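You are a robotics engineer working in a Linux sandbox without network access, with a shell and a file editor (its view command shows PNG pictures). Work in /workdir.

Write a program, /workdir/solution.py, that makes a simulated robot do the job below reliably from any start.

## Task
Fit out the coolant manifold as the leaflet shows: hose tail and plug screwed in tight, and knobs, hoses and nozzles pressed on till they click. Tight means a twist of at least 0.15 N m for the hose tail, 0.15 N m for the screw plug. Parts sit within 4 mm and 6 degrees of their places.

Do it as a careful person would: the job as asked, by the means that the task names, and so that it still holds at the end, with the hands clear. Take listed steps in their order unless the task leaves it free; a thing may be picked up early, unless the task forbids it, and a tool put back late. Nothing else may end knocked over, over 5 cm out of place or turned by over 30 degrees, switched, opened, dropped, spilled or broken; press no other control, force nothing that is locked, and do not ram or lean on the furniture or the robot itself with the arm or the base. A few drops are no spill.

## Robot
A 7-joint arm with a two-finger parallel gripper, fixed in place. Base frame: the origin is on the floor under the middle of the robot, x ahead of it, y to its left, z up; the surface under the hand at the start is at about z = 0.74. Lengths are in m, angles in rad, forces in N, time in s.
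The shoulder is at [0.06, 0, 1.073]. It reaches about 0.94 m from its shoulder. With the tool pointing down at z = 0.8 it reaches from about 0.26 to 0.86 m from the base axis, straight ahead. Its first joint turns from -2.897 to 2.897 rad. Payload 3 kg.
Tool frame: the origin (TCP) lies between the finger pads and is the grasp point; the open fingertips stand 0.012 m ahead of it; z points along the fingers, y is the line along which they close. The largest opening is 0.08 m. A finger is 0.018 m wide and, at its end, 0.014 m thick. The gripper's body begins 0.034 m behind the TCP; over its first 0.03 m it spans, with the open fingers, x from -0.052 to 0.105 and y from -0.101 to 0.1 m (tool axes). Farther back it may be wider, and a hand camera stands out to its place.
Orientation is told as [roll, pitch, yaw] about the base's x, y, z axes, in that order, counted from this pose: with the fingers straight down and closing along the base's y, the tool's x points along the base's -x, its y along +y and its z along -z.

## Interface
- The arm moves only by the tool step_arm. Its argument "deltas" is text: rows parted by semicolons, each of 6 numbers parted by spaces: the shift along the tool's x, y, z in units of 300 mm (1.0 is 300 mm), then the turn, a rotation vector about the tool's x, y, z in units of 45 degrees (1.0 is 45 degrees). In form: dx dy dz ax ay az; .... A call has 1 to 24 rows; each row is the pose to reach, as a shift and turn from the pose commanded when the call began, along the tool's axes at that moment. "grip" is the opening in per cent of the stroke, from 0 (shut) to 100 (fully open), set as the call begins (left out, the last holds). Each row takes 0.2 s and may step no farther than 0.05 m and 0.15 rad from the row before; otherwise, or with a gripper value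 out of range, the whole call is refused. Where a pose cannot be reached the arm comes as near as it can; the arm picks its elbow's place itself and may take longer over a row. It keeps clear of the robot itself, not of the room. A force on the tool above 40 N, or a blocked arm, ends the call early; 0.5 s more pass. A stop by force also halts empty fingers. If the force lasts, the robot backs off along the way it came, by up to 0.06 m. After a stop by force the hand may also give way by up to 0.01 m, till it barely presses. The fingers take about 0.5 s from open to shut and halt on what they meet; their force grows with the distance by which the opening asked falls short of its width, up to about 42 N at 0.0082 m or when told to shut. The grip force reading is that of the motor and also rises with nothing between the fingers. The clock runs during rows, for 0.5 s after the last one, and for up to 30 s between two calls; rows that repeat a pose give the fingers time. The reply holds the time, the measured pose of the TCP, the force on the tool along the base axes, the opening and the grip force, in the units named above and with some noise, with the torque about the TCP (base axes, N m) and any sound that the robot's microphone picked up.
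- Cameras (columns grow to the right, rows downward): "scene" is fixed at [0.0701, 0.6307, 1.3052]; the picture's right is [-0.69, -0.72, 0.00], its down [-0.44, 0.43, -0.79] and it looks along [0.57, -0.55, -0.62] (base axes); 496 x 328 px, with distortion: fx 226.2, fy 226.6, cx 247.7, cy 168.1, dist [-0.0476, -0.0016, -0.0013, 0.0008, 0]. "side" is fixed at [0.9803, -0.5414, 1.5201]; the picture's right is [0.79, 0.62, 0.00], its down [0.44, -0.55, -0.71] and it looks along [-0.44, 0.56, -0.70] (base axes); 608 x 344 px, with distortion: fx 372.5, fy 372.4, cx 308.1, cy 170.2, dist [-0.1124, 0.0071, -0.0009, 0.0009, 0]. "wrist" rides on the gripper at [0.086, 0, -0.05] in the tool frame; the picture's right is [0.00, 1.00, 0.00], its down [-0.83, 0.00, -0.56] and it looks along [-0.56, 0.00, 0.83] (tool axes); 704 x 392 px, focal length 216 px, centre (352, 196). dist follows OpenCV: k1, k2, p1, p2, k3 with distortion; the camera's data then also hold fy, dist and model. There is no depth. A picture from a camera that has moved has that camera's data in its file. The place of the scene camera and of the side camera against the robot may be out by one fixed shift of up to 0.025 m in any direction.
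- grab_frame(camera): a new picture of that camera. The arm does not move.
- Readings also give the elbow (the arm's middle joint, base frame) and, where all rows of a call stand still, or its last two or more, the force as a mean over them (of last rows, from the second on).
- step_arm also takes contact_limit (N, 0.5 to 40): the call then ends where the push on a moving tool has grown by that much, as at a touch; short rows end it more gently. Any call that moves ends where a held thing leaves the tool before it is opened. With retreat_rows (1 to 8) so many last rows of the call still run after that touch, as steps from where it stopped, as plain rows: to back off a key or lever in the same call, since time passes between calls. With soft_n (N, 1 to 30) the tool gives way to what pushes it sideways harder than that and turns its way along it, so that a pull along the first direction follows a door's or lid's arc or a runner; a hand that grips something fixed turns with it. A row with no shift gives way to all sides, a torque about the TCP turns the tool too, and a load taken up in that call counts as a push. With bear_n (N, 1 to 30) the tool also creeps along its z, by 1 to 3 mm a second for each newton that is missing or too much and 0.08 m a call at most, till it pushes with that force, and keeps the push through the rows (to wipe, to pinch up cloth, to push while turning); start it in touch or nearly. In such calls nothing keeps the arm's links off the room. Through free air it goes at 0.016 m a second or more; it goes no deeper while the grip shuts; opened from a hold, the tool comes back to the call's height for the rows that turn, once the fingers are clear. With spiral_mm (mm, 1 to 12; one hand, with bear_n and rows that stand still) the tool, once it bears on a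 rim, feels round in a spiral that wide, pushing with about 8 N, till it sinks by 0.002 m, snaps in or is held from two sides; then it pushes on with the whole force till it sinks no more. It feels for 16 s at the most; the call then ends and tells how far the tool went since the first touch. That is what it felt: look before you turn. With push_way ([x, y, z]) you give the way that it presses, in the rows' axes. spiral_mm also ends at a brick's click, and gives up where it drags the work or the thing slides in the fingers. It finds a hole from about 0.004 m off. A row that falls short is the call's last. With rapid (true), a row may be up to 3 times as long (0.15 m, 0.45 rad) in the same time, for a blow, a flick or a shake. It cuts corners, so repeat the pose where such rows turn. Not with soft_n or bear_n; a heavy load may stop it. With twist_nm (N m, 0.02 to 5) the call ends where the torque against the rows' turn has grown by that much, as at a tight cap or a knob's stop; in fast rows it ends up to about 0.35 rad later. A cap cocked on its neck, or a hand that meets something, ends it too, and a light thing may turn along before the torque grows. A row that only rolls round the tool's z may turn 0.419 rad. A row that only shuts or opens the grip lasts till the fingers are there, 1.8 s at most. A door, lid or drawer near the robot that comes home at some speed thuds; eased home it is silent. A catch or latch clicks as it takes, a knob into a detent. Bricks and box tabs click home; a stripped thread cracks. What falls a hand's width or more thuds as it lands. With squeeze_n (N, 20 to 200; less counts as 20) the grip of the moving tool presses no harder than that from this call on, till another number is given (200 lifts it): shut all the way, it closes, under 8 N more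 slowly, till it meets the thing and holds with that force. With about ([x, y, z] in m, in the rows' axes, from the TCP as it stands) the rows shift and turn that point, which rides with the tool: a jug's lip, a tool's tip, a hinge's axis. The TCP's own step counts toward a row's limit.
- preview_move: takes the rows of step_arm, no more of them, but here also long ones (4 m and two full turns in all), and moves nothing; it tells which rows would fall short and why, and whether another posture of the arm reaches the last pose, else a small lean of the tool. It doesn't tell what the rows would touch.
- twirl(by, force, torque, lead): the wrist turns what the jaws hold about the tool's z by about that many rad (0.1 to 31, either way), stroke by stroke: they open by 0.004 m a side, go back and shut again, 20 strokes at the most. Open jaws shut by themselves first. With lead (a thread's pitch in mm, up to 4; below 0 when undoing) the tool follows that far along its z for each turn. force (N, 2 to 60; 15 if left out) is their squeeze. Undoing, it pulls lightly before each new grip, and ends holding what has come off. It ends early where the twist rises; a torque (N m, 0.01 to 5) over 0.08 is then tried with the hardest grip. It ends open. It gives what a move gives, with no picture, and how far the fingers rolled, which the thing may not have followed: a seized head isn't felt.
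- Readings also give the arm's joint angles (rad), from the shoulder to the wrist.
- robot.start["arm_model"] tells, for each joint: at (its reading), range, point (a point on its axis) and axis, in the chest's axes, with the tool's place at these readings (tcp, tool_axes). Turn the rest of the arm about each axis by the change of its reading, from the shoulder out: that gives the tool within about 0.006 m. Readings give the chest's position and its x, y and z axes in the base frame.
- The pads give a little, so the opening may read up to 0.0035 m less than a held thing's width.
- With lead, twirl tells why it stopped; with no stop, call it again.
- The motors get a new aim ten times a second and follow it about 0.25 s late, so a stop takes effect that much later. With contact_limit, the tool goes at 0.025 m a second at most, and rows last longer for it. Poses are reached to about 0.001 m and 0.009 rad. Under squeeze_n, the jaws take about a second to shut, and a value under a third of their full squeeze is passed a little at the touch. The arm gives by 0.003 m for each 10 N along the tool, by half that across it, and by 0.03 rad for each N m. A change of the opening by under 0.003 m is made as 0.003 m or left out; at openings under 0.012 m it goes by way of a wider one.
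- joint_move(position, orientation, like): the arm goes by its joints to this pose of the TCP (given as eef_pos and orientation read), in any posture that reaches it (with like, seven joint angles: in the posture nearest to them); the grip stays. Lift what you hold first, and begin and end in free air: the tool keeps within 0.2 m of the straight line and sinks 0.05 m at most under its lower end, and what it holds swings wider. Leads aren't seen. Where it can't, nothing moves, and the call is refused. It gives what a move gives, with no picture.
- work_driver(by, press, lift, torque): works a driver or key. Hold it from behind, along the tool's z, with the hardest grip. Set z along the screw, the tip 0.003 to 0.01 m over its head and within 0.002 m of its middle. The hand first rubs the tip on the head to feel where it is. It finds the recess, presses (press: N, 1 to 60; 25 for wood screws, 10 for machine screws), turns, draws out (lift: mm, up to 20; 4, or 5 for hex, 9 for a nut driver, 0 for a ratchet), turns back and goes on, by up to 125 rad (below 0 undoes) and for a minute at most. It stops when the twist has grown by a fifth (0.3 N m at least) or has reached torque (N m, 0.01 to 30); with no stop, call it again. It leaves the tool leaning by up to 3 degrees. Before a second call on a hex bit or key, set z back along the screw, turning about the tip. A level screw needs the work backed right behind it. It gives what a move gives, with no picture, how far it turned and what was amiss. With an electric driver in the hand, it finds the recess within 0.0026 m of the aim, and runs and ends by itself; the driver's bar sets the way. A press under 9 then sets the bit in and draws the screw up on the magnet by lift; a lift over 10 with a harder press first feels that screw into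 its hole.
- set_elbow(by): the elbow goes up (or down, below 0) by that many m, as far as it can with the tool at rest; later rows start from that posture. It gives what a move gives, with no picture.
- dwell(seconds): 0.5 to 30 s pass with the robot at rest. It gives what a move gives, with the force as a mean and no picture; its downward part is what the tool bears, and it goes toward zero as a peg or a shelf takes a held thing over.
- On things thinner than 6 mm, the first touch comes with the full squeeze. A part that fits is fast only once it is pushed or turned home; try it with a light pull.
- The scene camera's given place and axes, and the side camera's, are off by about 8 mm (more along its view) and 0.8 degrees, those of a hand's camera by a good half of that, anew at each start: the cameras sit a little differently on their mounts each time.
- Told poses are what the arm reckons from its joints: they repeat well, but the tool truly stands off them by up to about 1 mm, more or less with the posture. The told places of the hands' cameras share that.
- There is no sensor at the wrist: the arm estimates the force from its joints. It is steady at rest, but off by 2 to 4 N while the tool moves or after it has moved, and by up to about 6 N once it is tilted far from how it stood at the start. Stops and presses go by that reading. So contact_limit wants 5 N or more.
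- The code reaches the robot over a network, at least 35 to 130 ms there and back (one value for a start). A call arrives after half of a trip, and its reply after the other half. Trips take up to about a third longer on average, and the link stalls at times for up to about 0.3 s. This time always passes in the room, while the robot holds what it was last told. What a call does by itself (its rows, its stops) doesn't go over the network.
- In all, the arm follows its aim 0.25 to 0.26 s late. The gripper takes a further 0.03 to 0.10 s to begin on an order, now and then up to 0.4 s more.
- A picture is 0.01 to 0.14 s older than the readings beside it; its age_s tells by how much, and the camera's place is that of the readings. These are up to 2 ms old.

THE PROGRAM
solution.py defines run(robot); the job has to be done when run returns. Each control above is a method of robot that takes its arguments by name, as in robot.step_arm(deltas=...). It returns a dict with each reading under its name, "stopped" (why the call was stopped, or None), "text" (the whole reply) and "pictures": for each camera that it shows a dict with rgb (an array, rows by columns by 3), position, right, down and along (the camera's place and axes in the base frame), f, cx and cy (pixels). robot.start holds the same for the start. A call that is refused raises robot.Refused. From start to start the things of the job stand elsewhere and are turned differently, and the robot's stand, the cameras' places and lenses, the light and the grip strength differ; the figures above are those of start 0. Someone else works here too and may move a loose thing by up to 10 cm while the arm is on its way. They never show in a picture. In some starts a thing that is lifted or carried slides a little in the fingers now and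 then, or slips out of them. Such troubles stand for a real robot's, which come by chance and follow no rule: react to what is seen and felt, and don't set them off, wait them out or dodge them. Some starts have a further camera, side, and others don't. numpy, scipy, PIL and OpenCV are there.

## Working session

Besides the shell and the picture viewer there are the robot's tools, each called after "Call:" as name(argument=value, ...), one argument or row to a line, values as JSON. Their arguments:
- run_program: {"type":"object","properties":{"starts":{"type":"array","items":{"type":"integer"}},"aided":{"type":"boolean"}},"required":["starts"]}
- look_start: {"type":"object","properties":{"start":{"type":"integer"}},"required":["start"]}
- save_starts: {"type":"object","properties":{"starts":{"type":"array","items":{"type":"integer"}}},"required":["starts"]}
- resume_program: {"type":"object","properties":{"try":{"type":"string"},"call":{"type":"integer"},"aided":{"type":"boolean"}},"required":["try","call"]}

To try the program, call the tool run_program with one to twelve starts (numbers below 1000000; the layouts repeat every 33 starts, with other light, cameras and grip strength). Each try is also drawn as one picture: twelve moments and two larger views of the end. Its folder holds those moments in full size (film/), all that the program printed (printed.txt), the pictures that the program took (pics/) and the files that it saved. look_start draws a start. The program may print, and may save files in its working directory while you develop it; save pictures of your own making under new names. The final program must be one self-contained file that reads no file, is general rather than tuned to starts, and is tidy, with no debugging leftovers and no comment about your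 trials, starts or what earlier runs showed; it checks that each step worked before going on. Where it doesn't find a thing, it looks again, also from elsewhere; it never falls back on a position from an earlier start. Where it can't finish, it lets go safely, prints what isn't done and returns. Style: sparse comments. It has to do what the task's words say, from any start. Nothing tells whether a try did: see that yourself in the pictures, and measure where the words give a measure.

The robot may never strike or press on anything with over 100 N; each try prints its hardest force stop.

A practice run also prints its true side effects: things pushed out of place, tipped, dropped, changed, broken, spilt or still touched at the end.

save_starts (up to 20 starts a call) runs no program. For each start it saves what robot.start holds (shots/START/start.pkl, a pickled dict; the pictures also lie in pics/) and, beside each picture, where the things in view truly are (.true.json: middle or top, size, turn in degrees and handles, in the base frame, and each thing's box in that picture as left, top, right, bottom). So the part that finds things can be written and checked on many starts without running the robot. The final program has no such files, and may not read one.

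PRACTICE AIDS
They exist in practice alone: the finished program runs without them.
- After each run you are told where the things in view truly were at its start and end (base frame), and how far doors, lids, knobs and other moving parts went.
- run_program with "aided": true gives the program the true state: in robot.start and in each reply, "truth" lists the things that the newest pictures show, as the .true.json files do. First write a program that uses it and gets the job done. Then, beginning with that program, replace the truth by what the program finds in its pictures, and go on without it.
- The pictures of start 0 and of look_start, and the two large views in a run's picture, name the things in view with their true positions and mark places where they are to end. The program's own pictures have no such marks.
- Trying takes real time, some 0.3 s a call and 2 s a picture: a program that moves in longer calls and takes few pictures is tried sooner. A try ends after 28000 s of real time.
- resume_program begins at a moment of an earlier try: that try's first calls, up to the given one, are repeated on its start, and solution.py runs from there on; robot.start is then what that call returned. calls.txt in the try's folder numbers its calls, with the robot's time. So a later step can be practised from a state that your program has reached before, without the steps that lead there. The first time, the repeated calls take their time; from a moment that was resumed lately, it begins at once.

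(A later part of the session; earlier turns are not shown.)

```bash
cd /workdir && wc -l src/*.py dev/*.py && cat src/a_geom.py src/b_shapes.py
```

```text
   134 src/a_geom.py
   119 src/b_shapes.py
   254 src/c_sight.py
   205 src/d_bench.py
   130 src/e_arm.py
   148 src/f_plan.py
   454 src/g_job.py
  1444 dev/_all.py
     4 dev/build.py
    49 dev/core.py
    19 dev/crop.py
    79 dev/hook.py
    41 dev/lib0.py
     9 dev/man0.py
    36 dev/man1.py
    12 dev/mm.py
    19 dev/mont.py
    62 dev/parts1.py
    24 dev/prof.py
    10 dev/summ.py
    10 dev/t1.py
   114 dev/vis0.py
     5 dev/x_full.py
     3 dev/x_setup.py
  3384 total
"""Fits out the coolant manifold: hose tail, plug, three knobs, three hoses, three nozzles.

Poses are 4x4 matrices in the base frame, in metres; drawings of things are in millimetres.
The manifold's frame lies on its top, with x toward the balls and y toward the IN hole.
"""
from functools import lru_cache
from itertools import combinations, product

import cv2
import numpy as np
from scipy.spatial import ConvexHull, cKDTree
from scipy.spatial.transform import Rotation

MM = 1e-3
DEG = np.pi / 180
X, Y, Z = np.eye(3)
DOWN = np.diag([-1., 1., -1.])


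class Trouble(Exception):
    """A step did not work."""


# ---------------------------------------------------------------- geometry

def turn(vector):
    return Rotation.from_rotvec(vector).as_matrix()


def turn_of(R):
    return Rotation.from_matrix(R).as_rotvec()


def pose(p=(0, 0, 0), R=np.eye(3)):
    T = np.eye(4)
    T[:3, :3], T[:3, 3] = R, p
    return T


def inv(T):
    return np.linalg.inv(T)


def apply(T, points):
    return points @ np.swapaxes(T[..., :3, :3], -1, -2) + T[..., None, :3, 3]


def shifted(T, by):
    T = T.copy()
    T[..., :3, 3] += by
    return T


def norm(v):
    return np.linalg.norm(v, axis=-1)


def tilt_of(T):
    return np.arccos(np.clip(T[2, 2], -1, 1))


def heading(v):
    return np.arctan2(v[1], v[0])


def wrap(angle):
    return (angle + np.pi) % (2 * np.pi) - np.pi


def swing(a, b):
    """The shortest turn from unit vector a to b, as a rotation vector."""
    axis = np.cross(a, b)
    return axis / (norm(axis) + 1e-12) * np.arctan2(norm(axis), a @ b)


def facing(yaw, pitch=0.):
    """Hand orientation; a positive pitch lifts the camera."""
    return turn(Z * yaw) @ turn(Y * pitch) @ DOWN


class Boxes:
    """Oriented boxes, each given as (frame, low corner, high corner)."""

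    def __init__(self, items):
        signs = np.array(list(product((-1, 1), repeat=3)))
        self.half = np.array([np.subtract(high, low) for _, low, high in items]) * MM / 2
        frames = np.array([T @ pose(np.add(low, high) * MM / 2) for T, low, high in items])
        self.basis = np.hstack(frames[:, :3, :3])
        self.offset = np.einsum('bi,bij->bj', frames[:, :3, 3], frames[:, :3, :3]).ravel()
        self.corners = apply(frames, signs * self.half[:, None])

    def local(self, points):
        return (points @ self.basis - self.offset).reshape(*points.shape[:-1], len(self.half), 3)

    def distance(self, points):
        d = np.abs(self.local(points)) - self.half
        return norm(np.maximum(d, 0)) + np.minimum(d.max(-1), 0)

    def hide(self, eye, points):
        start = self.local(eye)
        ray = self.local(points) - start + 1e-12
        a, b = (-self.half - start) / ray, (self.half - start) / ray
        near, far = np.minimum(a, b).max(-1), np.maximum(a, b).min(-1)
        return ((near < far) & (far > 0) & (near < 1 - 4 * MM / norm(points - eye)[:, None])).any(-1)

    def edges(self, step):
        pairs = [(i, i | bit) for i in range(8) for bit in (1, 2, 4) if not i & bit]
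        return np.concatenate([np.linspace(c[i], c[j], 2 + int(norm(c[i] - c[j]) / step))
                               for c in self.corners for i, j in pairs])


CAMERA = pose((.086, 0, -.05), turn(-34.2 * DEG * Y) @ turn(90 * DEG * Z))
FINGER_BOXES = 6
FULL_GAP = .08


@lru_cache(None)
def hand_boxes(gap_mm, in_view=False):
    """The hand in the tool frame, fingers first; in_view keeps only what its camera can see."""
    here, g = pose(), gap_mm / 2
    items = []
    for side in (here, pose(R=turn(Z * np.pi))):
        items += [(side, (-9, g, -8), (9, g + 14.5, 12.5)), (side, (-10, g, -20), (10, g + 21, -8)),
                  (side, (-11, g, -36), (11, g + 27, -20))]
    items.append((here, (-32, -101, -100), (32, 101, -34)))
    if not in_view:
        items += [(here, (-53, -27, -100), (0, 27, -42)), (here, (0, -30, -110), (115, 30, -62)),
                  (CAMERA, (-22, -10, -28), (22, 16, -3)), (here, (-58, -58, -180), (58, 58, -100)),
                  (here, (-80, -80, -290), (80, 80, -170))]
    return Boxes(items)


def hand(gap, in_view=False):
    return hand_boxes(int(round(gap / MM)), in_view)


# ---------------------------------------------------------------- the things

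def lathe(*profile, sides=32, at=(0, 0)):
    """Corners of a convex body from (radius, height) pairs."""
    a = np.arange(sides) * 2 * np.pi / sides
    return MM * np.concatenate([np.c_[at[0] + r * np.cos(a), at[1] + r * np.sin(a), np.full(sides, z)]
                                for r, z in profile])


def ball(centre, top, at=(0, 0), radius=8.4):
    angles = np.linspace(-.6, np.arcsin((top - centre) / radius), 7)
    return lathe(*[(radius * np.cos(a), centre + radius * np.sin(a)) for a in angles], at=at)


def skin_of(pieces):
    """Points a few millimetres apart on convex pieces."""
    points = []
    for corners in pieces:
        faces = corners[ConvexHull(corners).simplices]
        points.append(np.linspace(faces, np.roll(faces, 1, 1), 9)[[0, 4, 2, 6, 1, 3, 5, 7]].reshape(-1, 3))
    points = np.concatenate(points)
    return points[np.unique(np.round(points / (5 * MM)), axis=0, return_index=True)[1]]


class Shape:
    """A kind of part, drawn upright on its foot as convex pieces.

    hold: height of the TCP and width of the grip when it is fitted; entry: how far it sinks onto
    its seat; zones: (from, to, width) of the stretches that can be gripped; lying: tilt at rest
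    on its side; repeat: the turn after which it looks the same, 0 if round.
    """

    def __init__(self, name, colour, pieces, hold, entry, zones, lying=90, repeat=0, screw=False):
        self.name, self.colour, self.pieces, self.screw = name, colour, pieces, screw
        self.hold, self.width = np.multiply(hold, MM)
        self.entry, self.zones = entry * MM, np.multiply(zones, MM)
        self.lying, self.repeat = lying * DEG, repeat * DEG
        corners = np.concatenate(pieces)
        self.hull = corners[ConvexHull(corners).vertices]
        self.height = corners[:, 2].max()
        self.middle = (corners.min(0) + corners.max(0)) / 2
        self.skin = skin_of(pieces)
        self.keyed = repeat >= 180


def hose(name, beads):
    length = 32 + 20 * beads
    bead = ((10.2, -1), (11.7, 2), (11.8, 5), (11.9, 8), (11, 11), (10.3, 15), (8, 19))
    pieces = [lathe((11.6, 0), (11.6, 12.4), (8.9, 18))]
    pieces += [lathe(*[(r, z + 20 * k) for r, z in bead]) for k in range(1, beads + 1)]
    pieces.append(ball(length - 6.6, length))
    zones = [(20 * k, 20 * k + 11, 23.8) for k in {beads, beads - 1}]
    return Shape(name, 'blue', pieces, (length - 24, 23.8), 12, zones)


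def spout():
    a = np.arange(20) * np.pi / 10

    def ring(bend, on, radius=6.85):
        along, out = np.array([0, -np.sin(bend), np.cos(bend)]), np.array([0, np.cos(bend), np.sin(bend)])
        centre = np.array([0, -8.2, 27.8]) + 8.2 * out + on * along
        return MM * (centre + radius * (np.outer(np.cos(a), out) + np.outer(np.sin(a), X)))

    rings = [ring(0, -9)] + [ring(bend, 0) for bend in np.linspace(0, np.pi / 2, 4)]
    tip = np.vstack([rings[-1], ring(np.pi / 2, 8.5), ring(np.pi / 2, 17.9, 4.3)])
    return [np.vstack(pair) for pair in zip(rings, rings[1:])] + [tip]


def fan():
    return MM * np.array([(3.3 * i, width * j, z) for i in (-1, 1) for j in (-1, 1)
                          for width, z in ((7.1, 14), (21.4, 49.5))])


TAIL = Shape('hose tail', 'brass',
             [lathe((6.8, 0), (8, 2), (8, 6)), lathe((14.4, 6), (14.4, 17.7), sides=6),
              lathe((6, 17.7), (6, 40), (5.2, 46))],
             (20.5, 28.8), 6, [(6, 17.7, 28.8), (20, 45, 12)], lying=102, repeat=60, screw=True)
PLUG = Shape('plug', 'black', [lathe((5, 0), (6, 2), (6, 6)), lathe((12.9, 6), (12.9, 18))],
             (20.5, 25.8), 6, [(6, 18, 25.8)], screw=True)
KNOB = Shape('knob', 'red', [lathe((13.6, 0), (13.6, 18)), lathe((14.5, 11), (14.5, 18))],
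             (15, 29), 10, [(0, 18, 29)])
SHORT, MEDIUM, LONG = hose('short hose', 2), hose('medium hose', 4), hose('long hose', 6)
ROUND = Shape('round nozzle', 'orange', [lathe((11.7, 0), (11.7, 12.3), (4.4, 45))],
              (15, 23.4), 12, [(0, 14, 23.4)])
FLAT = Shape('flat nozzle', 'orange', [lathe((11.8, 0), (11.8, 12.4), (5, 24)), fan()],
             (38, 6.6), 12, [(0, 13, 23.6), (27, 49, 6.6)], repeat=180)
BENT = Shape('bent nozzle', 'orange', [lathe((11.8, 0), (11.8, 12.3), (6.85, 22))] + spout(),
             (15, 23.6), 12, [(0, 13, 23.6)], repeat=360)

ROWS = (55.1, 0, -55.1)
ROW_OFF = 20.5
HOLE_OFF = 112
BALLS = [piece for y in ROWS for piece in (lathe((14.3, 0), (14.3, 7.6), sides=6, at=(ROW_OFF, y)),
                                           ball(13.4, 19.9, (ROW_OFF, y)))]
STEMS = [piece for y in ROWS for piece in (lathe((9.8, 0), (9.8, 7.7), sides=6, at=(-ROW_OFF, y)),
                                           lathe((4, 7.7), (4, 17), (2.8, 18.2), at=(-ROW_OFF, y)))]
HOLES = [lathe((8.1, -.4), at=(0, HOLE_OFF)), lathe((6.5, -.4), at=(0, -HOLE_OFF))]
TOP = [MM * np.array([(i * x, j * y, 0) for i in (-1, 1) for j in (-1, 1) for x, y in ((38, 131), (34, 135.3))])]
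FITTINGS = skin_of(BALLS + STEMS)
PEGS = np.concatenate([lathe((r, -2), sides=8, at=(-26.5, side * y)) for side, r in ((1, 7.5), (-1, 3))
                       for y in (235, 300, 365)] + [lathe((7.5, -2), sides=8, at=(47.5, y)) for y in (235, 300, 365)])

TABLE = -32
BLOCKS = [((-38, -135, TABLE), (38, 135, 0)), ((-65, 202, TABLE), (87, 398, -8)),
          ((-65, -398, TABLE), (87, -202, -8))]
TABS = [((-17, -160, TABLE), (17, 160, -20)), ((-3, 180, TABLE), (25, 420, -22)),
        ((-3, -420, TABLE), (25, -180, -22))]
BACK_WALL = .35
LEAFLET = ((0, -210, 0), (60, 210, 282))
LEAFLET_LEAN = 20 * DEG

# What goes where, in the leaflet's order: (shape, foot of the seated part, the hose it sits on).
STEPS = ([(TAIL, (0, HOLE_OFF, -6), None), (PLUG, (0, -HOLE_OFF, -6), None)]
         + [(KNOB, (-ROW_OFF, y, 8), None) for y in ROWS]
         + [(shape, (ROW_OFF, y, 8), None) for shape, y in zip((SHORT, MEDIUM, LONG), ROWS)]
         + [(shape, (ROW_OFF, y, under.height / MM - 4), under)
            for shape, under, y in zip((ROUND, FLAT, BENT), (SHORT, MEDIUM, LONG), ROWS)])
```

```bash
cd /workdir && cat src/c_sight.py src/d_bench.py
```

```text
# ---------------------------------------------------------------- pictures

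TABLE_GREEN = np.array([80, 103, 85], np.float32)


def ramp(x, low, high):
    return np.clip((x - low) / (high - low), 0, 1).astype(np.float32)


def colour_map(image, name):
    r, g, b = cv2.split(cv2.GaussianBlur(image, (0, 0), .6))
    redness, warmth = (r - g) / (r + 12), (r - b) / (r + 12)
    if name == 'red':
        return ramp(redness, .25, .5) * ramp((g - b) / (r + 12), .2, .13)
    if name == 'orange':
        return ramp(redness, .18, .38) * ramp((g - b) / (r + 12), .09, .15)
    if name == 'brass':
        return ramp(warmth, .24, .44) * ramp(redness, .42, .3)
    if name == 'blue':
        return ramp((b - g) / (b + 12), .18, .38)
    if name == 'paper':
        return ramp(np.minimum(r, b), 110, 140) * ramp((g - r) / (g + 3), .16, .1)
    greenness = (g - r) / (g + 20)
    return np.maximum(ramp(g, 42, 24), ramp(greenness, .13, .07) * ramp(g, 125, 70) * ramp(warmth, .2, .1))


class Eye:
    """The wrist camera: its place on the hand and its colour balance."""

    def __init__(self, start):
        self.mount = CAMERA.copy()
        pixels = start['pictures']['wrist']['rgb'][:240].reshape(-1, 3).astype(np.float32)
        green = pixels[(pixels[:, 1] > 1.1 * pixels[:, 0]) & (pixels[:, 1] > .98 * pixels[:, 2]) & (pixels[:, 1] > 55)]
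        self.gain = TABLE_GREEN / np.median(green, 0) if len(green) > 2000 else np.ones(3, np.float32)


class View:
    """A picture of the wrist camera."""

    def __init__(self, eye, picture, position, gap):
        self.eye, self.gap = eye, gap
        axes = Rotation.from_matrix(np.c_[picture['right'], picture['down'], picture['along']]).as_matrix()
        self.tool = pose(position, axes @ CAMERA[:3, :3].T)
        self.image = picture['rgb'].astype(np.float32) * eye.gain
        self.size = np.array(self.image.shape[1::-1])
        self.f, self.centre = picture['f'], np.array([picture['cx'], picture['cy']]) - .5
        self.maps = {}

    @property
    def camera(self):
        return self.tool @ self.eye.mount

    def colour(self, name):
        if name not in self.maps:
            self.maps[name] = colour_map(self.image, name)
        return self.maps[name]

    def project(self, points):
        camera = self.camera
        q = (points - camera[:3, 3]) @ camera[:3, :3]
        return q[..., :2] / np.maximum(q[..., 2:], 1e-3) * self.f + self.centre

    def on_level(self, pixels, z):
        camera = self.camera
        rays = np.c_[(pixels - self.centre) / self.f, np.ones(len(pixels))] @ camera[:3, :3].T
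        return camera[:3, 3] + rays * (z - camera[2, 3]) / np.minimum(rays[:, 2:], -1e-3)

    def sees(self, points, solids=None):
        pixels = self.project(points)
        seen = ((pixels > 4) & (pixels < self.size - 5)).all(1)
        seen[seen] = ~hand(self.gap, True).hide(self.eye.mount[:3, 3], apply(inv(self.tool), points[seen]))
        if solids is not None:
            seen[seen] = ~solids.hide(self.camera[:3, 3], points[seen])
        return seen

    def sample(self, name, points):
        x, y = np.moveaxis(np.clip(self.project(points) + .5, 0, self.size - 1).astype(int), -1, 0)
        return self.colour(name)[y, x]

    def blobs(self, name, z):
        _, _, stats, centres = cv2.connectedComponentsWithStats((self.colour(name) > .5).astype(np.uint8))
        return self.on_level(centres[1:][stats[1:, 4] >= 8], z)

    def outline(self, pieces, count):
        """Points on the silhouette of the first count pieces, with their normals in the picture."""
        hulls = []
        for corners in pieces:
            pixels = self.project(corners)
            order = cv2.convexHull(pixels.astype(np.float32), returnPoints=False)[:, 0]
            a, side = pixels[order], np.roll(pixels[order], -1, 0) - pixels[order]
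            length = norm(side) + 1e-9
            normal = np.c_[side[:, 1], -side[:, 0]] / length[:, None]
            if np.abs(a).max() < 3000 and length.sum() > 4:
                hulls.append((corners[order], a, length, normal, (a * normal).sum(1), len(hulls) < count))
        points, normals = [np.zeros((0, 3))], [np.zeros((0, 2))]
        for corners, a, length, normal, _, wanted in hulls:
            if not wanted:
                break
            ends = np.cumsum(length)
            along = np.arange(.75, ends[-1], 1.5)
            i = np.searchsorted(ends, along)
            point = corners[i] + (np.roll(corners, -1, 0) - corners)[i] * (1 - (ends[i] - along) / length[i])[:, None]
            pixel, keep = self.project(point), np.ones(len(i), bool)
            for _, b, _, planes, levels, _ in hulls:
                if b is not a and (b.min(0) < a.max(0) + 3).all() and (a.min(0) < b.max(0) + 3).all():
                    keep &= (pixel @ planes.T - levels).max(1) > -.01
                    keep &= ((pixel + 1.5 * normal[i]) @ planes.T - levels).max(1) > .7
            points.append(point[keep])
            normals.append(normal[i][keep])
        return np.concatenate(points), np.concatenate(normals)

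    def edges(self, pixels, normals, reach, colour):
        """How far along each normal the colour ends, and how clearly."""
        steps = np.arange(-reach - 3, reach + 3.01, .5)
        lines = pixels[:, None] + steps[:, None] * normals[:, None]
        across = .6 * np.c_[-normals[:, 1], normals[:, 0]][:, None]

        def profile(image):
            return sum(cv2.remap(image, (lines + k * across).astype(np.float32), None, cv2.INTER_LINEAR,
                                 borderMode=cv2.BORDER_REPLICATE) for k in (-1, 0, 1)) / 3

        rgb = profile(self.image)
        strength = norm(rgb[:, 4:] - rgb[:, :-4])[:, 4:-4]
        if colour:
            inside = profile(self.colour(colour))
            strength = 10 * np.sqrt(strength) * np.maximum(inside[:, 2:-10] - inside[:, 10:-2], 0)
        rows, best = np.arange(len(pixels)), strength.argmax(1)
        change = rgb[rows, best + 9] - rgb[rows, best + 3]
        change /= norm(change)[:, None] + 1e-6
        slope = np.maximum(((rgb[:, 2:] - rgb[:, :-2]) * change[:, None]).sum(2), 0) ** 2
        offset = steps[best + 6]
        for _ in range(4):
            weight = slope * np.exp(-.5 * ((steps[1:-1] - offset[:, None]) / 1.3) ** 2) + 1e-12
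            offset = (weight * steps[1:-1]).sum(1) / weight.sum(1)
        return offset, strength[rows, best] > 15

    def measure(self, groups, T, reach, solids):
        """Outline points, their pixels per metre of motion, and where the picture's edges lie."""
        found = []
        for colour, pieces, covers in groups:
            points, normals = self.outline([apply(T, corners) for corners in pieces + covers], len(pieces))
            seen = self.sees(points, solids)
            if seen.any():
                points, normals = points[seen], normals[seen]
                found.append((points, normals) + self.edges(self.project(points), normals, reach, colour))
        if not found:
            return np.zeros((0, 3)), np.zeros((0, 3)), np.zeros(0), np.zeros(0, bool)
        points, normals, offset, clear = map(np.concatenate, zip(*found))
        camera = self.camera
        q = (points - camera[:3, 3]) @ camera[:3, :3]
        gain = np.c_[normals, -(normals * q[:, :2]).sum(1) / q[:, 2]] * self.f / q[:, 2:]
        return points, gain @ camera[:3, :3].T, offset, clear

    def cover(self, shape, T):
        """Area of the shape's silhouette that has its colour, less the area that has not."""
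        pixels = [self.project(apply(T, corners)) for corners in shape.pieces]
        low = np.clip(np.concatenate(pixels).min(0), 0, self.size - 1).astype(int)
        high = np.clip(np.concatenate(pixels).max(0), 0, self.size - 1).astype(int) + 1
        mask = np.zeros((high - low)[::-1], np.uint8)
        for corners in pixels:
            cv2.fillConvexPoly(mask, cv2.convexHull(np.round(np.clip(corners - low, -999, 999)).astype(np.int32)), 1)
        inside = self.colour(shape.colour)[low[1]:high[1], low[0]:high[0]][mask > 0]
        return (2 * inside - 1).sum() * (norm(T[:3, 3] - self.camera[:3, 3]) / self.f) ** 2


def fit(groups, T, views, reaches, spread, solids=None, axes=np.eye(3), pivot=np.zeros(3), eye=None):
    """Moves T (and the camera's mount, if eye is given) till the outlines lie on the pictures' edges.

    spread: how far T may be expected to shift along and turn about each of the axes.
    """
    stiffness = np.diag(4 / np.square(list(spread) + ([.01] * 3 + [.01] * 3 if eye else [])))
    moved = np.zeros(len(stiffness))
    for reach in reaches:
        centre = apply(T, pivot)[0]
        rows, offsets = [], []
        for view in views:
            points, gain, offset, clear = view.measure(groups, T, reach, solids)
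            row = [gain @ axes, np.cross(points - centre, gain) @ axes]
            if eye:
                camera = view.camera
                row += [-gain @ camera[:3, :3], -np.cross(points - camera[:3, 3], gain) @ camera[:3, :3]]
            rows.append(np.hstack(row)[clear])
            offsets.append(offset[clear])
        J, offset = np.concatenate(rows), np.concatenate(offsets)
        step = np.zeros(len(moved))
        for scale in max(.4, reach / 4) * np.array([3, 2, 1.4, 1, 1, 1]):
            weighted = J.T / (1 + ((J @ step - offset) / scale) ** 2) ** 2
            step = np.linalg.solve(weighted @ J + stiffness, weighted @ offset - stiffness @ moved)
        moved += step
        R = turn(axes @ step[3:6])
        T = pose(centre + axes @ step[:3] - R @ centre, R) @ T
        if eye:
            eye.mount = eye.mount @ pose(step[6:9], turn(step[9:]))
    return T


def agreement(groups, T, views, solids=None):
    """Per view: the number of outline points that lie on an edge, and the number in sight."""
    measured = [view.measure(groups, T, 2, solids) for view in views]
    return np.array([((clear & (np.abs(offset) < 1.1)).sum(), len(clear)) for _, _, offset, clear in measured])


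def share(counts):
    hits, total = np.reshape(counts, (-1, 2)).sum(0)
    return hits / max(total, 25)


def group(shape):
    return [(shape.colour, shape.pieces, [])]


FITTING_GROUPS = [('orange', BALLS, STEMS), ('brass', STEMS, BALLS)]
MANIFOLD_GROUPS = FITTING_GROUPS + [(None, HOLES, BALLS + STEMS), (None, TOP, BALLS + STEMS)]


def spot_manifold(view, table):
    """A row of three orange balls beside a row of three brass stems."""
    level = table - TABLE * MM
    balls, stems = view.blobs('orange', level + .009), view.blobs('brass', level + .008)
    best, least = None, .012
    if len(balls) < 3 or len(stems) < 2:
        return None
    for a, b in combinations(balls, 2):
        if abs(norm(a - b) - 2 * ROWS[0] * MM) < .016:
            for y in ((a - b) / norm(a - b), (b - a) / norm(a - b)):
                x = np.cross(y, Z)
                T = pose((a + b) / 2 - ROW_OFF * MM * x - .009 * Z, np.c_[x, y, Z])
                wanted = apply(T, MM * np.array([(-ROW_OFF, row, 8) for row in ROWS]))
                error = np.sort(norm(wanted[:, None] - stems).min(1))[1] + norm(balls - (a + b) / 2).min()
                if error < least and x @ T[:3, 3] > 0:
                    best, least = T, error
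    return best


def spot_leaflet(views, manifold):
    """The middle of the leaflet's foot, with x pointing behind it, and how well it shows."""
    slope = np.array([np.sin(LEAFLET_LEAN), 0, np.cos(LEAFLET_LEAN)])
    rim = np.r_[np.outer(np.linspace(-.2, .2, 21), Y),
                [side * .21 * Y + up * slope for side in (-1, 1) for up in np.linspace(.01, .13, 7)]]
    outward = np.r_[[-X] * 21, [-Y] * 7, [Y] * 7]
    inward = np.r_[[slope] * 21, [Y] * 7, [-Y] * 7]
    centre, span, step = np.array([(.21, 0, 0), (.16, .26, 32 * DEG), (.01, .02, 4 * DEG)])
    for margin in (.012, .006, .003):
        grid = np.stack(np.meshgrid(*[np.arange(-a, a + b / 2, b) for a, b in zip(span, step)]), -1).reshape(-1, 3)
        grid += centre
        frames = np.tile(pose(), (len(grid), 1, 1))
        frames[:, :3, :3], frames[:, :3, 3] = turn(np.outer(grid[:, 2], Z)), np.c_[grid[:, :2], grid[:, 0] * 0 + TABLE * MM]
        inside, outside = (apply(manifold @ frames, rim + margin * way) for way in (inward, outward))
        score = sum(np.clip(view.sample('paper', inside) - view.sample('paper', outside), -.3, 1).mean(1)
                    for view in views) / len(views)
        centre, span, step = grid[score.argmax()], step * 1.5, step / 3
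    return manifold @ frames[score.argmax()], score.max()


# ---------------------------------------------------------------- the bench

class Thing:
    def __init__(self, shape, T):
        self.shape, self.T, self.seated = shape, T, False

    @property
    def skin(self):
        return apply(self.T, self.shape.skin)

    @property
    def middle(self):
        return apply(self.T, self.shape.middle)[0]


def resting(shape, direction):
    """Orientations in which the shape can stand or lie, in families."""
    yaws = np.arange(0, shape.repeat - .01, 20 * DEG) if shape.repeat else [0]
    families = [[turn(Z * yaw) for yaw in yaws]]
    if shape.height < .02:
        families.append([turn(X * np.pi)])
    rolls = np.arange(0, shape.repeat - .01, 45 * DEG if shape.keyed else 30 * DEG) if shape.repeat else [0]
    for side in (direction, direction + np.pi):
        families.append([turn(Z * (side + yaw)) @ turn(Y * shape.lying) @ turn(Z * roll)
                         for yaw in np.arange(-4, 4) * np.pi / 8 for roll in rolls])
    return families


class Bench:
    """What is known of the manifold, its trays, the leaflet and the parts."""

    def __init__(self, frame):
        self.frame, self.things = frame, []
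        self.leaflet = frame @ pose((.06, 0, TABLE * MM))

    @property
    def table(self):
        return self.frame[2, 3] + TABLE * MM

    def at(self, x, y, height=0.):
        return apply(self.frame, np.array([x, y, TABLE * MM + height]))[0]

    def solids(self):
        return Boxes([(self.frame, *box) for box in BLOCKS + TABS]
                     + [(self.leaflet @ pose(R=turn(Y * LEAFLET_LEAN)), *LEAFLET)])

    def support(self, points):
        """Height of the surface under points."""
        local = apply(inv(self.frame), points)[:, :2] / MM
        level = np.full(len(local), float(TABLE))
        for low, high in BLOCKS:
            level[((local > low[:2]) & (local < high[:2])).all(1)] = high[2]
        return self.frame[2, 3] + level * MM

    def obstacles(self, without=None):
        return Obstacles(self, [thing for thing in self.things if thing is not without])

    def lost(self, view):
        """The loose things whose places the view shows empty."""
        gone, solids = [], self.solids()
        for thing in self.things:
            core = thing.middle + .6 * (thing.skin - thing.middle)
            if thing.seated or norm(thing.middle - view.camera[:3, 3]) > .35 or view.sees(core, solids).mean() < .8:
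                continue
            colours = [view.sample(name, core) for name in {other.shape.colour for other in self.things}]
            if np.max(colours, 0).mean() < .4:
                gone.append(thing)
        return gone

    def refine(self, shape, T, views, reaches=(4, 3, 2, 2), level=True):
        """The pose that fits the views best, and how many outline points agree with it."""
        solids, spin = self.solids(), .3 if shape.repeat else 1e-5
        T = fit(group(shape), T, views, reaches, [.005] * 3 + [.15, .15, spin], solids, T[:3, :3], shape.middle)
        lean = swing(T[:3, 2], Z * np.sign(T[2, 2]))
        if level and norm(lean) < min(8 * DEG, .002 / shape.height):
            middle = apply(T, shape.middle)[0]
            T = pose(middle, turn(lean)) @ pose(-middle) @ T
            T = fit(group(shape), T, views, (2, 2), [.004] * 3 + [1e-5, 1e-5, spin], solids, pivot=shape.middle)
        return T, agreement(group(shape), T, views, solids)

    def identify(self, shapes, spots, direction, views, known=()):
        """The shape and pose that best explain the views around some spots."""
        guesses = list(known)
        for shape in shapes:
            for family in resting(shape, direction):
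                poses = []
                for spot, R in product(spots, family):
                    foot = spot - R @ shape.middle
                    foot[2] = self.support(spot[None])[0] - (shape.hull @ R[2]).min()
                    poses.append(pose(foot, R))
                guesses.append((shape, max(poses, key=lambda T: sum(view.cover(shape, T) for view in views[:3]))))
        best, most = None, 0
        for shape, T in guesses:
            T, counts = self.refine(shape, T, views, (8, 6, 4, 3, 2, 2))
            scale = [norm(T[:3, 3] - view.camera[:3, 3]) for view in views]
            score = np.dot(1.4 * counts[:, 0] - .4 * counts[:, 1], scale)
            sunk = self.table - apply(T, shape.hull)[:, 2].min()
            score *= (share(counts) > .5) * (sunk < .0035)
            if shape is KNOB and abs(T[2, 2]) > .9:
                score *= 1 if self.shows_bore(T, views) == (T[2, 2] < 0) else .5
            if score > most:
                best, most = Thing(shape, T), score
        return best, most

    @staticmethod
    def shows_bore(T, views):
        top = apply(T, np.array([0, 0, KNOB.height * (T[2, 2] > 0)]))
        ring = top + lathe((9, 0), sides=8)

        def red(view, points):
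            x, y = np.clip(view.project(points) + .5, 0, view.size - 1).astype(int).T
            return np.median(view.image[y, x, 0])

        return np.median([red(view, top + lathe((2, 0), sides=8)) / (red(view, ring) + 1) for view in views]) < .8

    def best_views(self, spot, views, count=4):
        solids = self.solids()
        near = [view for view in views if view.sees(spot + lathe((9, 0), (9, 8), sides=4), solids).mean() > .7]
        return sorted(near, key=lambda view: norm(view.camera[:3, 3] - spot))[:count]

    def find(self, shapes, views):
        """Looks for the shapes all over the bench; a shape may be named more than once."""
        cell = 4 * MM
        x, y = np.meshgrid(np.arange(-.36, .34, cell), np.arange(-.64, .64, cell))
        grid = apply(self.frame, np.c_[x.ravel(), y.ravel(), np.zeros(x.size)])
        grid[:, 2] = self.support(grid) + 8 * MM
        behind = apply(inv(self.leaflet), grid)
        taken = np.concatenate([apply(self.frame, FITTINGS)] + [thing.skin for thing in self.things if thing.seated])
        free = (behind[:, 0] < 0) | (np.abs(behind[:, 1]) > .215)
        free &= cKDTree(taken[:, :2]).query(grid[:, :2], distance_upper_bound=4 * MM)[0] > 1
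        solids = self.solids()
        distances = [norm(grid - view.camera[:3, 3]) for view in views]
        weights = np.array([view.sees(grid, solids) * (d < .6) / d ** 2 for view, d in zip(views, distances)])
        free &= (weights > 0).sum(0) > 1
        found = []
        for colour in sorted({shape.colour for shape in shapes}):
            kinds = sorted({shape for shape in shapes if shape.colour == colour}, key=lambda shape: shape.name)
            votes = (weights * [view.sample(colour, grid) for view in views]).sum(0) / (weights.sum(0) + 1e-9)
            votes = ((votes > .55) & free).reshape(x.shape).astype(np.uint8)
            for _ in range(14):
                density = cv2.GaussianBlur(votes.astype(np.float32), (0, 0), 1.8) * votes
                if density.max() < .4:
                    break
                labels = cv2.connectedComponents(votes)[1].ravel()
                peak = grid[density.argmax()]
                patch = labels == labels[density.argmax()]
                if patch.sum() < 600:
                    centre = grid[patch].mean(0)
                    direction = heading(np.linalg.svd(grid[patch, :2] - centre[:2], full_matrices=False)[2][0])
                    near = self.best_views(peak, views)
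                    spots = [centre, peak] if norm(centre - peak) > cell else [centre]
                    thing, score = self.identify(kinds, spots, direction, near) if len(near) > 1 else (None, 0)
                    if thing:
                        found.append((score, thing))
                        patch = cKDTree(thing.skin[:, :2]).query(grid[:, :2], distance_upper_bound=.009)[0] < 1
                        patch |= norm(grid - peak) < .008
                votes[patch.reshape(x.shape)] = 0
        wanted, things = list(shapes), []
        for _, thing in sorted(found, key=lambda entry: -entry[0]):
            if thing.shape in wanted and all(norm(thing.middle - other.middle) > .012 for other in things):
                wanted.remove(thing.shape)
                things.append(thing)
        return things


class Obstacles:
    """The bench as it stands, for checking poses of the hand."""

    def __init__(self, bench, things):
        self.table, self.solids = bench.table, bench.solids()
        self.wall = inv(bench.frame)
        self.parts = np.concatenate([apply(bench.frame, np.r_[FITTINGS, PEGS])] + [thing.skin for thing in things])
        self.points = np.r_[self.parts, self.solids.edges(.008)]
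        self.tree = cKDTree(self.parts)

    def height_over(self, points):
        """Distance of points from the table, the solids and the back wall."""
        return np.min([self.solids.distance(points).min(-1), points[..., 2] - self.table,
                       BACK_WALL - (points @ self.wall[0, :3] + self.wall[0, 3])], axis=0)

    def room(self, poses, gap):
        """For each pose: room under the fingertips, beside the fingers and around the hand's body."""
        boxes = hand(gap)
        corners = self.height_over(apply(poses, boxes.corners.reshape(-1, 3)))
        room = np.c_[corners[:, :8 * FINGER_BOXES].min(1), np.full(len(poses), .05), corners[:, 8 * FINGER_BOXES:].min(1)]
        for k, T in enumerate(poses):
            local = (self.points - T[:3, 3]) @ T[:3, :3]
            local = local[(np.abs(local - (.02, 0, -.14)) < (.125, .13, .18)).all(1)]
            if len(local):
                distance = boxes.distance(local)
                room[k, 1:] = np.minimum(room[k, 1:], (distance[:, :FINGER_BOXES].min(), distance[:, FINGER_BOXES:].min()))
        return room

    def clearance(self, poses, gap, load=None):
        least = self.room(poses, gap).min()
        if load is not None:
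            points = apply(poses, load)
            least = min(least, self.height_over(points).min(), self.tree.query(points, distance_upper_bound=.03)[0].min())
        return least

    def blocks_sight(self, eye, target):
        line = np.linspace(target + (eye - target) * .03 / norm(eye - target), eye, 30)
        return self.solids.hide(eye, target[None])[0] or self.tree.query(line)[0].min() < .01
```

```bash
cd /workdir && cat src/e_arm.py src/f_plan.py
```

```text
# ---------------------------------------------------------------- the arm

def lean_and_yaw(T):
    lean = swing(-Z, T[:3, 2])
    return lean, heading(turn(-lean) @ -T[:3, 0])


def unwound(T, q):
    """The hand's yaw, counted on the side of the wrist's dead zone that posture q is on."""
    rough = q[0] + q[2] - q[6]
    return rough + wrap(lean_and_yaw(T)[1] - rough)


def leg(a, b, yaw_a, yaw_b, step=.03):
    """Poses from a (left out) to b, a row apart."""
    lean_a, lean_b = lean_and_yaw(a)[0], lean_and_yaw(b)[0]
    count = max(norm(b[:3, 3] - a[:3, 3]) / step, (abs(yaw_b - yaw_a) + norm(lean_b - lean_a)) / .12)
    return np.array([pose(a[:3, 3] + t * (b[:3, 3] - a[:3, 3]),
                          turn(lean_a + t * (lean_b - lean_a)) @ facing(yaw_a + t * (yaw_b - yaw_a)))
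                     for t in np.linspace(0, 1, int(count) + 2)[1:]])


class Arm:
    """The robot's calls, its latest readings and its reach."""

    def __init__(self, robot):
        self.robot, start = robot, robot.start
        model = start['arm_model']
        chest = pose(start['chest position'], np.array(start['chest axes']).T)
        self.pivots = apply(chest, np.array(model['point']))
        self.axes = np.array(model['axis']) @ chest[:3, :3].T
        self.axes /= norm(self.axes)[:, None]
        self.spins = np.cross(np.eye(3), self.axes[:, None])
        self.tool = chest @ pose(model['tcp'], np.array(model['tool_axes']).T)
        self.at = np.array(model['at'])
        self.low, self.high = np.array(model['range']).T
        self.low[3] = .52
        self.clicks = 0
        self.read(start)

    def read(self, reply):
        self.T = pose(reply['eef_pos'], Rotation.from_euler('xyz', reply['orientation']).as_matrix() @ DOWN)
        self.q = np.array(reply['joint angles'])
        self.force = np.array(reply.get('mean force', reply['ft_force']))
        self.torque = np.array(reply['ft_torque'])
        self.gap = reply['finger_gap']
        self.stopped = reply['stopped']
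        self.clicks += any(word in str(reply.get('heard')) for word in ('snap', 'click'))
        return reply

    @property
    def yaw(self):
        return unwound(self.T, self.q)

    def forward(self, q):
        R, p, axes, pivots = np.eye(3), np.zeros(3), [], []
        for axis, pivot, K, angle in zip(self.axes, self.pivots, self.spins, q - self.at):
            axes.append(R @ axis)
            pivots.append(R @ pivot + p)
            R = R @ (np.eye(3) + np.sin(angle) * K + (1 - np.cos(angle)) * K @ K)
            p = pivots[-1] - R @ pivot
        T = pose(p, R) @ self.tool
        return T, np.c_[np.cross(axes, T[:3, 3] - pivots), .3 * np.array(axes)].T

    def solve(self, T, q, margin, centring):
        for _ in range(25):
            q = np.clip(q, self.low + margin, self.high - margin)
            now, J = self.forward(q)
            error = np.r_[T[:3, 3] - now[:3, 3], .3 * turn_of(T[:3, :3] @ now[:3, :3].T)]
            if norm(error) < 5e-4:
                return q
            inverse = J.T @ np.linalg.inv(J @ J.T + 1e-4 * np.eye(6))
            step = inverse @ error - centring * q[2] * (np.eye(7) - inverse @ J)[2]
            q = q + step * min(1, .6 / np.abs(step).max())
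        return None

    def posture(self, T):
        """Joint angles that reach T with the elbow up and well inside their ranges, or None."""
        if norm(T[:3, 3] - .21 * T[:3, 2] - self.pivots[1]) > .81:
            return None
        azimuth = heading(T[:3, 3] - self.pivots[0])
        roll = wrap(lean_and_yaw(T)[1] - azimuth - np.pi / 4) + np.pi / 4
        return self.solve(T, np.array([azimuth, .4, 0, 2, 0, .7, -roll]), .14, .5)

    def can_follow(self, poses):
        q = self.q
        for T in poses[::-2][::-1]:
            q = self.solve(T, q, .02, 0)
            if q is None:
                return False
        return True

    def rows(self, steps, **options):
        """One call; steps are poses in the frame of the tool as last commanded."""
        table = np.c_[steps[:, :3, 3] / .3, turn_of(steps[:, :3, :3]) / (np.pi / 4)]
        deltas = '; '.join(' '.join(f'{value:.6f}' for value in row) for row in table)
        return self.read(self.robot.step_arm(deltas=deltas, **options))

    def follow(self, poses, **options):
        for part in np.array_split(poses, np.ceil(len(poses) / 21)):
            self.rows(inv(self.T) @ np.r_[part, part[[-1] * 3]], **options)
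            if self.stopped:
                raise Trouble(f'the arm was stopped: {self.stopped}')
            if self.off(part[-1]) > .015:
                raise Trouble('the arm fell short')

    def off(self, T, point=np.zeros(3)):
        return norm(apply(T, point) - apply(self.T, point))[0] + .06 * norm(turn_of(T[:3, :3] @ self.T[:3, :3].T))

    def move(self, T, step=.03, **options):
        """A straight move with less than half a turn."""
        yaw = self.yaw
        self.follow(leg(self.T, T, yaw, yaw + wrap(lean_and_yaw(T)[1] - yaw), step), **options)

    def settle(self, T, point=np.zeros(3)):
        """Corrects the pose till the given point of the tool frame is where T has it."""
        for _ in range(4):
            if self.off(T, point) < .5 * MM:
                break
            self.move(T)

    def nudge(self, shift=np.zeros(3), rotation=np.zeros(3), **options):
        """Adds to the commanded pose, in the base's axes, and feels the force at rest."""
        R = self.T[:3, :3]
        return self.rows(np.array([pose(shift @ R, turn(rotation @ R))] * 4), **options)

    def grip(self, gap):
        self.rows(np.array([pose()] * 5), grip=float(np.clip(100 * gap / FULL_GAP, 0, 100)))


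# ---------------------------------------------------------------- choosing grips

PITCHES = np.arange(-90, 90.1, 2.5) * DEG
PITCHED = np.array([pose(R=facing(0, pitch)) for pitch in PITCHES])
SPINS = np.array([pose(R=turn(Z * yaw)) for yaw in np.arange(24) * 15 * DEG])
NEEDED_ROOM = np.array([1, 1, 2.5]) * MM


class Grip:
    """A way to take a thing: the hand's pose, the thing's pose in it, and the jaws' widths."""

    def __init__(self, T, held, width, opening):
        self.T, self.held, self.width, self.opening = T, held, width, opening


def comfort(room):
    """A merit for the three kinds of room; minus infinity where one is too small."""
    merit = np.minimum(room, (.003, .005, .015)) @ (2, 2, 1) / MM
    return np.where((room >= NEEDED_ROOM).all(-1), merit, -np.inf)


def approach_comfort(obstacles, poses, opening):
    merit = comfort(obstacles.room(poses, opening))
    for lift in (.015, .035):
        good = np.isfinite(merit)
        if good.any():
            merit[good] = np.minimum(merit[good], comfort(obstacles.room(shifted(poses[good], lift * Z), opening)))
    return merit


def clears_own_part(shape, G, width):
    return hand(width + 2 * MM).distance(apply(inv(G), shape.skin)).min() > 0


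def reachable(arm, T):
    return arm.posture(T) is not None and arm.posture(shifted(T, .04 * Z)) is not None


def fitting_grip(arm, obstacles, thing, seat):
    """A grip from above with which an upright thing can go on its seat, and its pose there."""
    shape, best, most = thing.shape, None, -np.inf
    if tilt_of(thing.T) > 5 * DEG:
        return None
    spins = SPINS[[6, 18]] if shape is FLAT else SPINS
    for pitch in np.array([0] if shape.screw else [0, -6, 6, -12, 12]) * DEG:
        if most > 27 - 30 * abs(pitch):
            break
        G = pose(shape.hold * Z, facing(0, pitch))
        picks, places = thing.T @ spins @ G, seat @ spins @ G
        at_seat = approach_comfort(obstacles, places, shape.width + .008)
        at_seat[[not (np.isfinite(merit) and reachable(arm, T)) for T, merit in zip(places, at_seat)]] = -np.inf
        for spare, cost in ((.013, 0), (.007, 4)):
            at_pick = approach_comfort(obstacles, picks, shape.width + spare)
            for i in np.nonzero(np.isfinite(at_pick))[0]:
                j = i if shape is BENT else at_seat.argmax()
                ahead = min(picks[i, :3, 3] @ -picks[i, :3, 0], 0) + min(places[j, :3, 3] @ -places[j, :3, 0], 0)
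                merit = min(at_pick[i], at_seat[j]) + .1 * at_pick[i] + 3 * ahead - 30 * abs(pitch) - cost
                if merit > most and clears_own_part(shape, spins[i] @ G, shape.width) and reachable(arm, picks[i]):
                    most = merit
                    best = Grip(picks[i], inv(spins[i] @ G), shape.width, shape.width + spare), seat @ spins[j] @ inv(spins[i])
    return best


@lru_cache(None)
def side_grips(shape):
    """Poses of the hand in the shape's frame that close along its y, with width and merit."""
    grips = []
    for low, high, width in shape.zones:
        zone = np.outer(np.linspace(low, high, 20), Z)
        for height, pitch in product(np.linspace(low + .004, high - .004, 3), np.arange(-180, 180, 5) * DEG):
            for x, z in product((-5, 0, 5), (0, 3, 6, 8.5)):
                G = pose(height * Z, facing(0, pitch)) @ pose((-x * MM, 0, -z * MM))
                line = apply(inv(G), zone) / MM
                length = ((np.abs(line[:, 0]) < 8) & (line[:, 2] > -6) & (line[:, 2] < 11)).mean() * (high - low) / MM
                if length > 6.5:
                    grips.append((G, width, min(length, 12) - .3 * abs(x) - .4 * max(z - 3, 0)))
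    return tuple(map(np.array, zip(*grips)))


def all_grips(thing):
    """Poses of the hand in the thing's frame that close about level."""
    shape, up = thing.shape, thing.T[2, :3]
    G, width, merit = side_grips(shape)
    if abs(up[2]) > .97:
        spins, costs = SPINS, np.zeros(len(SPINS))
    else:
        rolls = np.array([0, -8, 8, 180, 172, 188]) * DEG
        spins = np.array([pose(R=turn(Z * (heading(up) + roll))) for roll in rolls])
        costs = np.array([0, 5, 5, 0, 5, 5])
    grips = [(spins[:, None] @ G).reshape(-1, 4, 4), np.tile(width, len(spins)), (merit - costs[:, None]).ravel()]
    if abs(up[2]) < .3 and shape.height < .055:
        along = heading(thing.T[:3, 2])
        middle = apply(thing.T, shape.height / 2 * Z)[0]
        ends = [inv(thing.T) @ pose(middle, facing(along + side, pitch * DEG)) @ pose((0, 0, -back * MM))
                for side in (-np.pi / 2, np.pi / 2) for pitch in range(-35, 50, 5) for back in (3, 5, 7)]
        extra = [ends, np.full(len(ends), shape.height), np.zeros(len(ends))]
        grips = [np.concatenate(pair) for pair in zip(grips, extra)]
    return grips


def setting_down(shape, G, width, tilt_now):
    """For each grip the best pitch of the hand at which to put the shape on the table, and its merit."""
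    up = np.einsum('kij,pj->kpi', G[:, :3, :3], PITCHED[:, 2, :3])
    lowest = (up @ shape.hull.T).min(-1) - np.einsum('kpi,ki->kp', up, G[:, :3, 3])
    room = np.zeros(lowest.shape)
    for w in np.unique(width):
        corners = apply(PITCHED, hand(w + .008).corners.reshape(-1, 3))[..., 2].min(1)
        room[width == w] = corners - lowest[width == w]
    tilt = np.arccos(np.clip(up[..., 2], -1, 1))
    merit = np.full(tilt.shape, -np.inf)
    slack = min(11 * DEG, .0045 / shape.height)
    for rest, worth in ((np.pi, 0), (shape.lying, 60), (0, 120)):
        if rest < tilt_now + .5:
            near = np.abs(tilt - rest) < slack
            merit[near] = worth - 1.2 * np.abs(tilt - rest)[near] / DEG
    merit += 2 * np.minimum(room, .003) / MM - 3 * np.abs(PITCHES) - 40 * np.maximum(-PITCHES - 55 * DEG, 0)
    merit[(room < 1.2 * MM) | (np.abs(PITCHES) > 65 * DEG)] = -np.inf
    return PITCHES[merit.argmax(1)], merit.max(1)


def handling_grip(arm, obstacles, thing):
    """A grip that brings a thing nearest to standing upright, and the pitch to set it down at."""
    shape = thing.shape
    G, width, merit = all_grips(thing)
    poses = thing.T @ G
    good = poses[:, 2, 2] < -.5
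    for w in np.unique(width):
        some = good & (width == w)
        good[some] = apply(poses[some], hand(w + .007).corners.reshape(-1, 3))[..., 2].min(1) > obstacles.table + MM
    G, width, merit, poses = G[good], width[good], merit[good], poses[good]
    pitches, progress = setting_down(shape, G, width, tilt_of(thing.T))
    merit = merit + progress - 3 * np.arccos(-poses[:, 2, 2])
    best, most, reach = None, -np.inf, {}
    for k in np.argsort(-merit):
        if merit[k] + 31 <= most or not np.isfinite(merit[k]):
            break
        key = np.round(poses[k, :3, :3], 3).tobytes()
        for spare, cost in ((.013, 0), (.007, 4)):
            if reach.get(key) is False or merit[k] + comfort(obstacles.room(poses[[k]], width[k] + spare))[0] - cost <= most:
                continue
            if key not in reach:
                reach[key] = reachable(arm, poses[k])
            total = merit[k] + approach_comfort(obstacles, poses[[k]], width[k] + spare)[0] - cost
            if total > most and reach[key] and clears_own_part(shape, G[k], width[k]):
                best, most = (Grip(poses[k], inv(G[k]), width[k], width[k] + spare), pitches[k]), total
    return best
```

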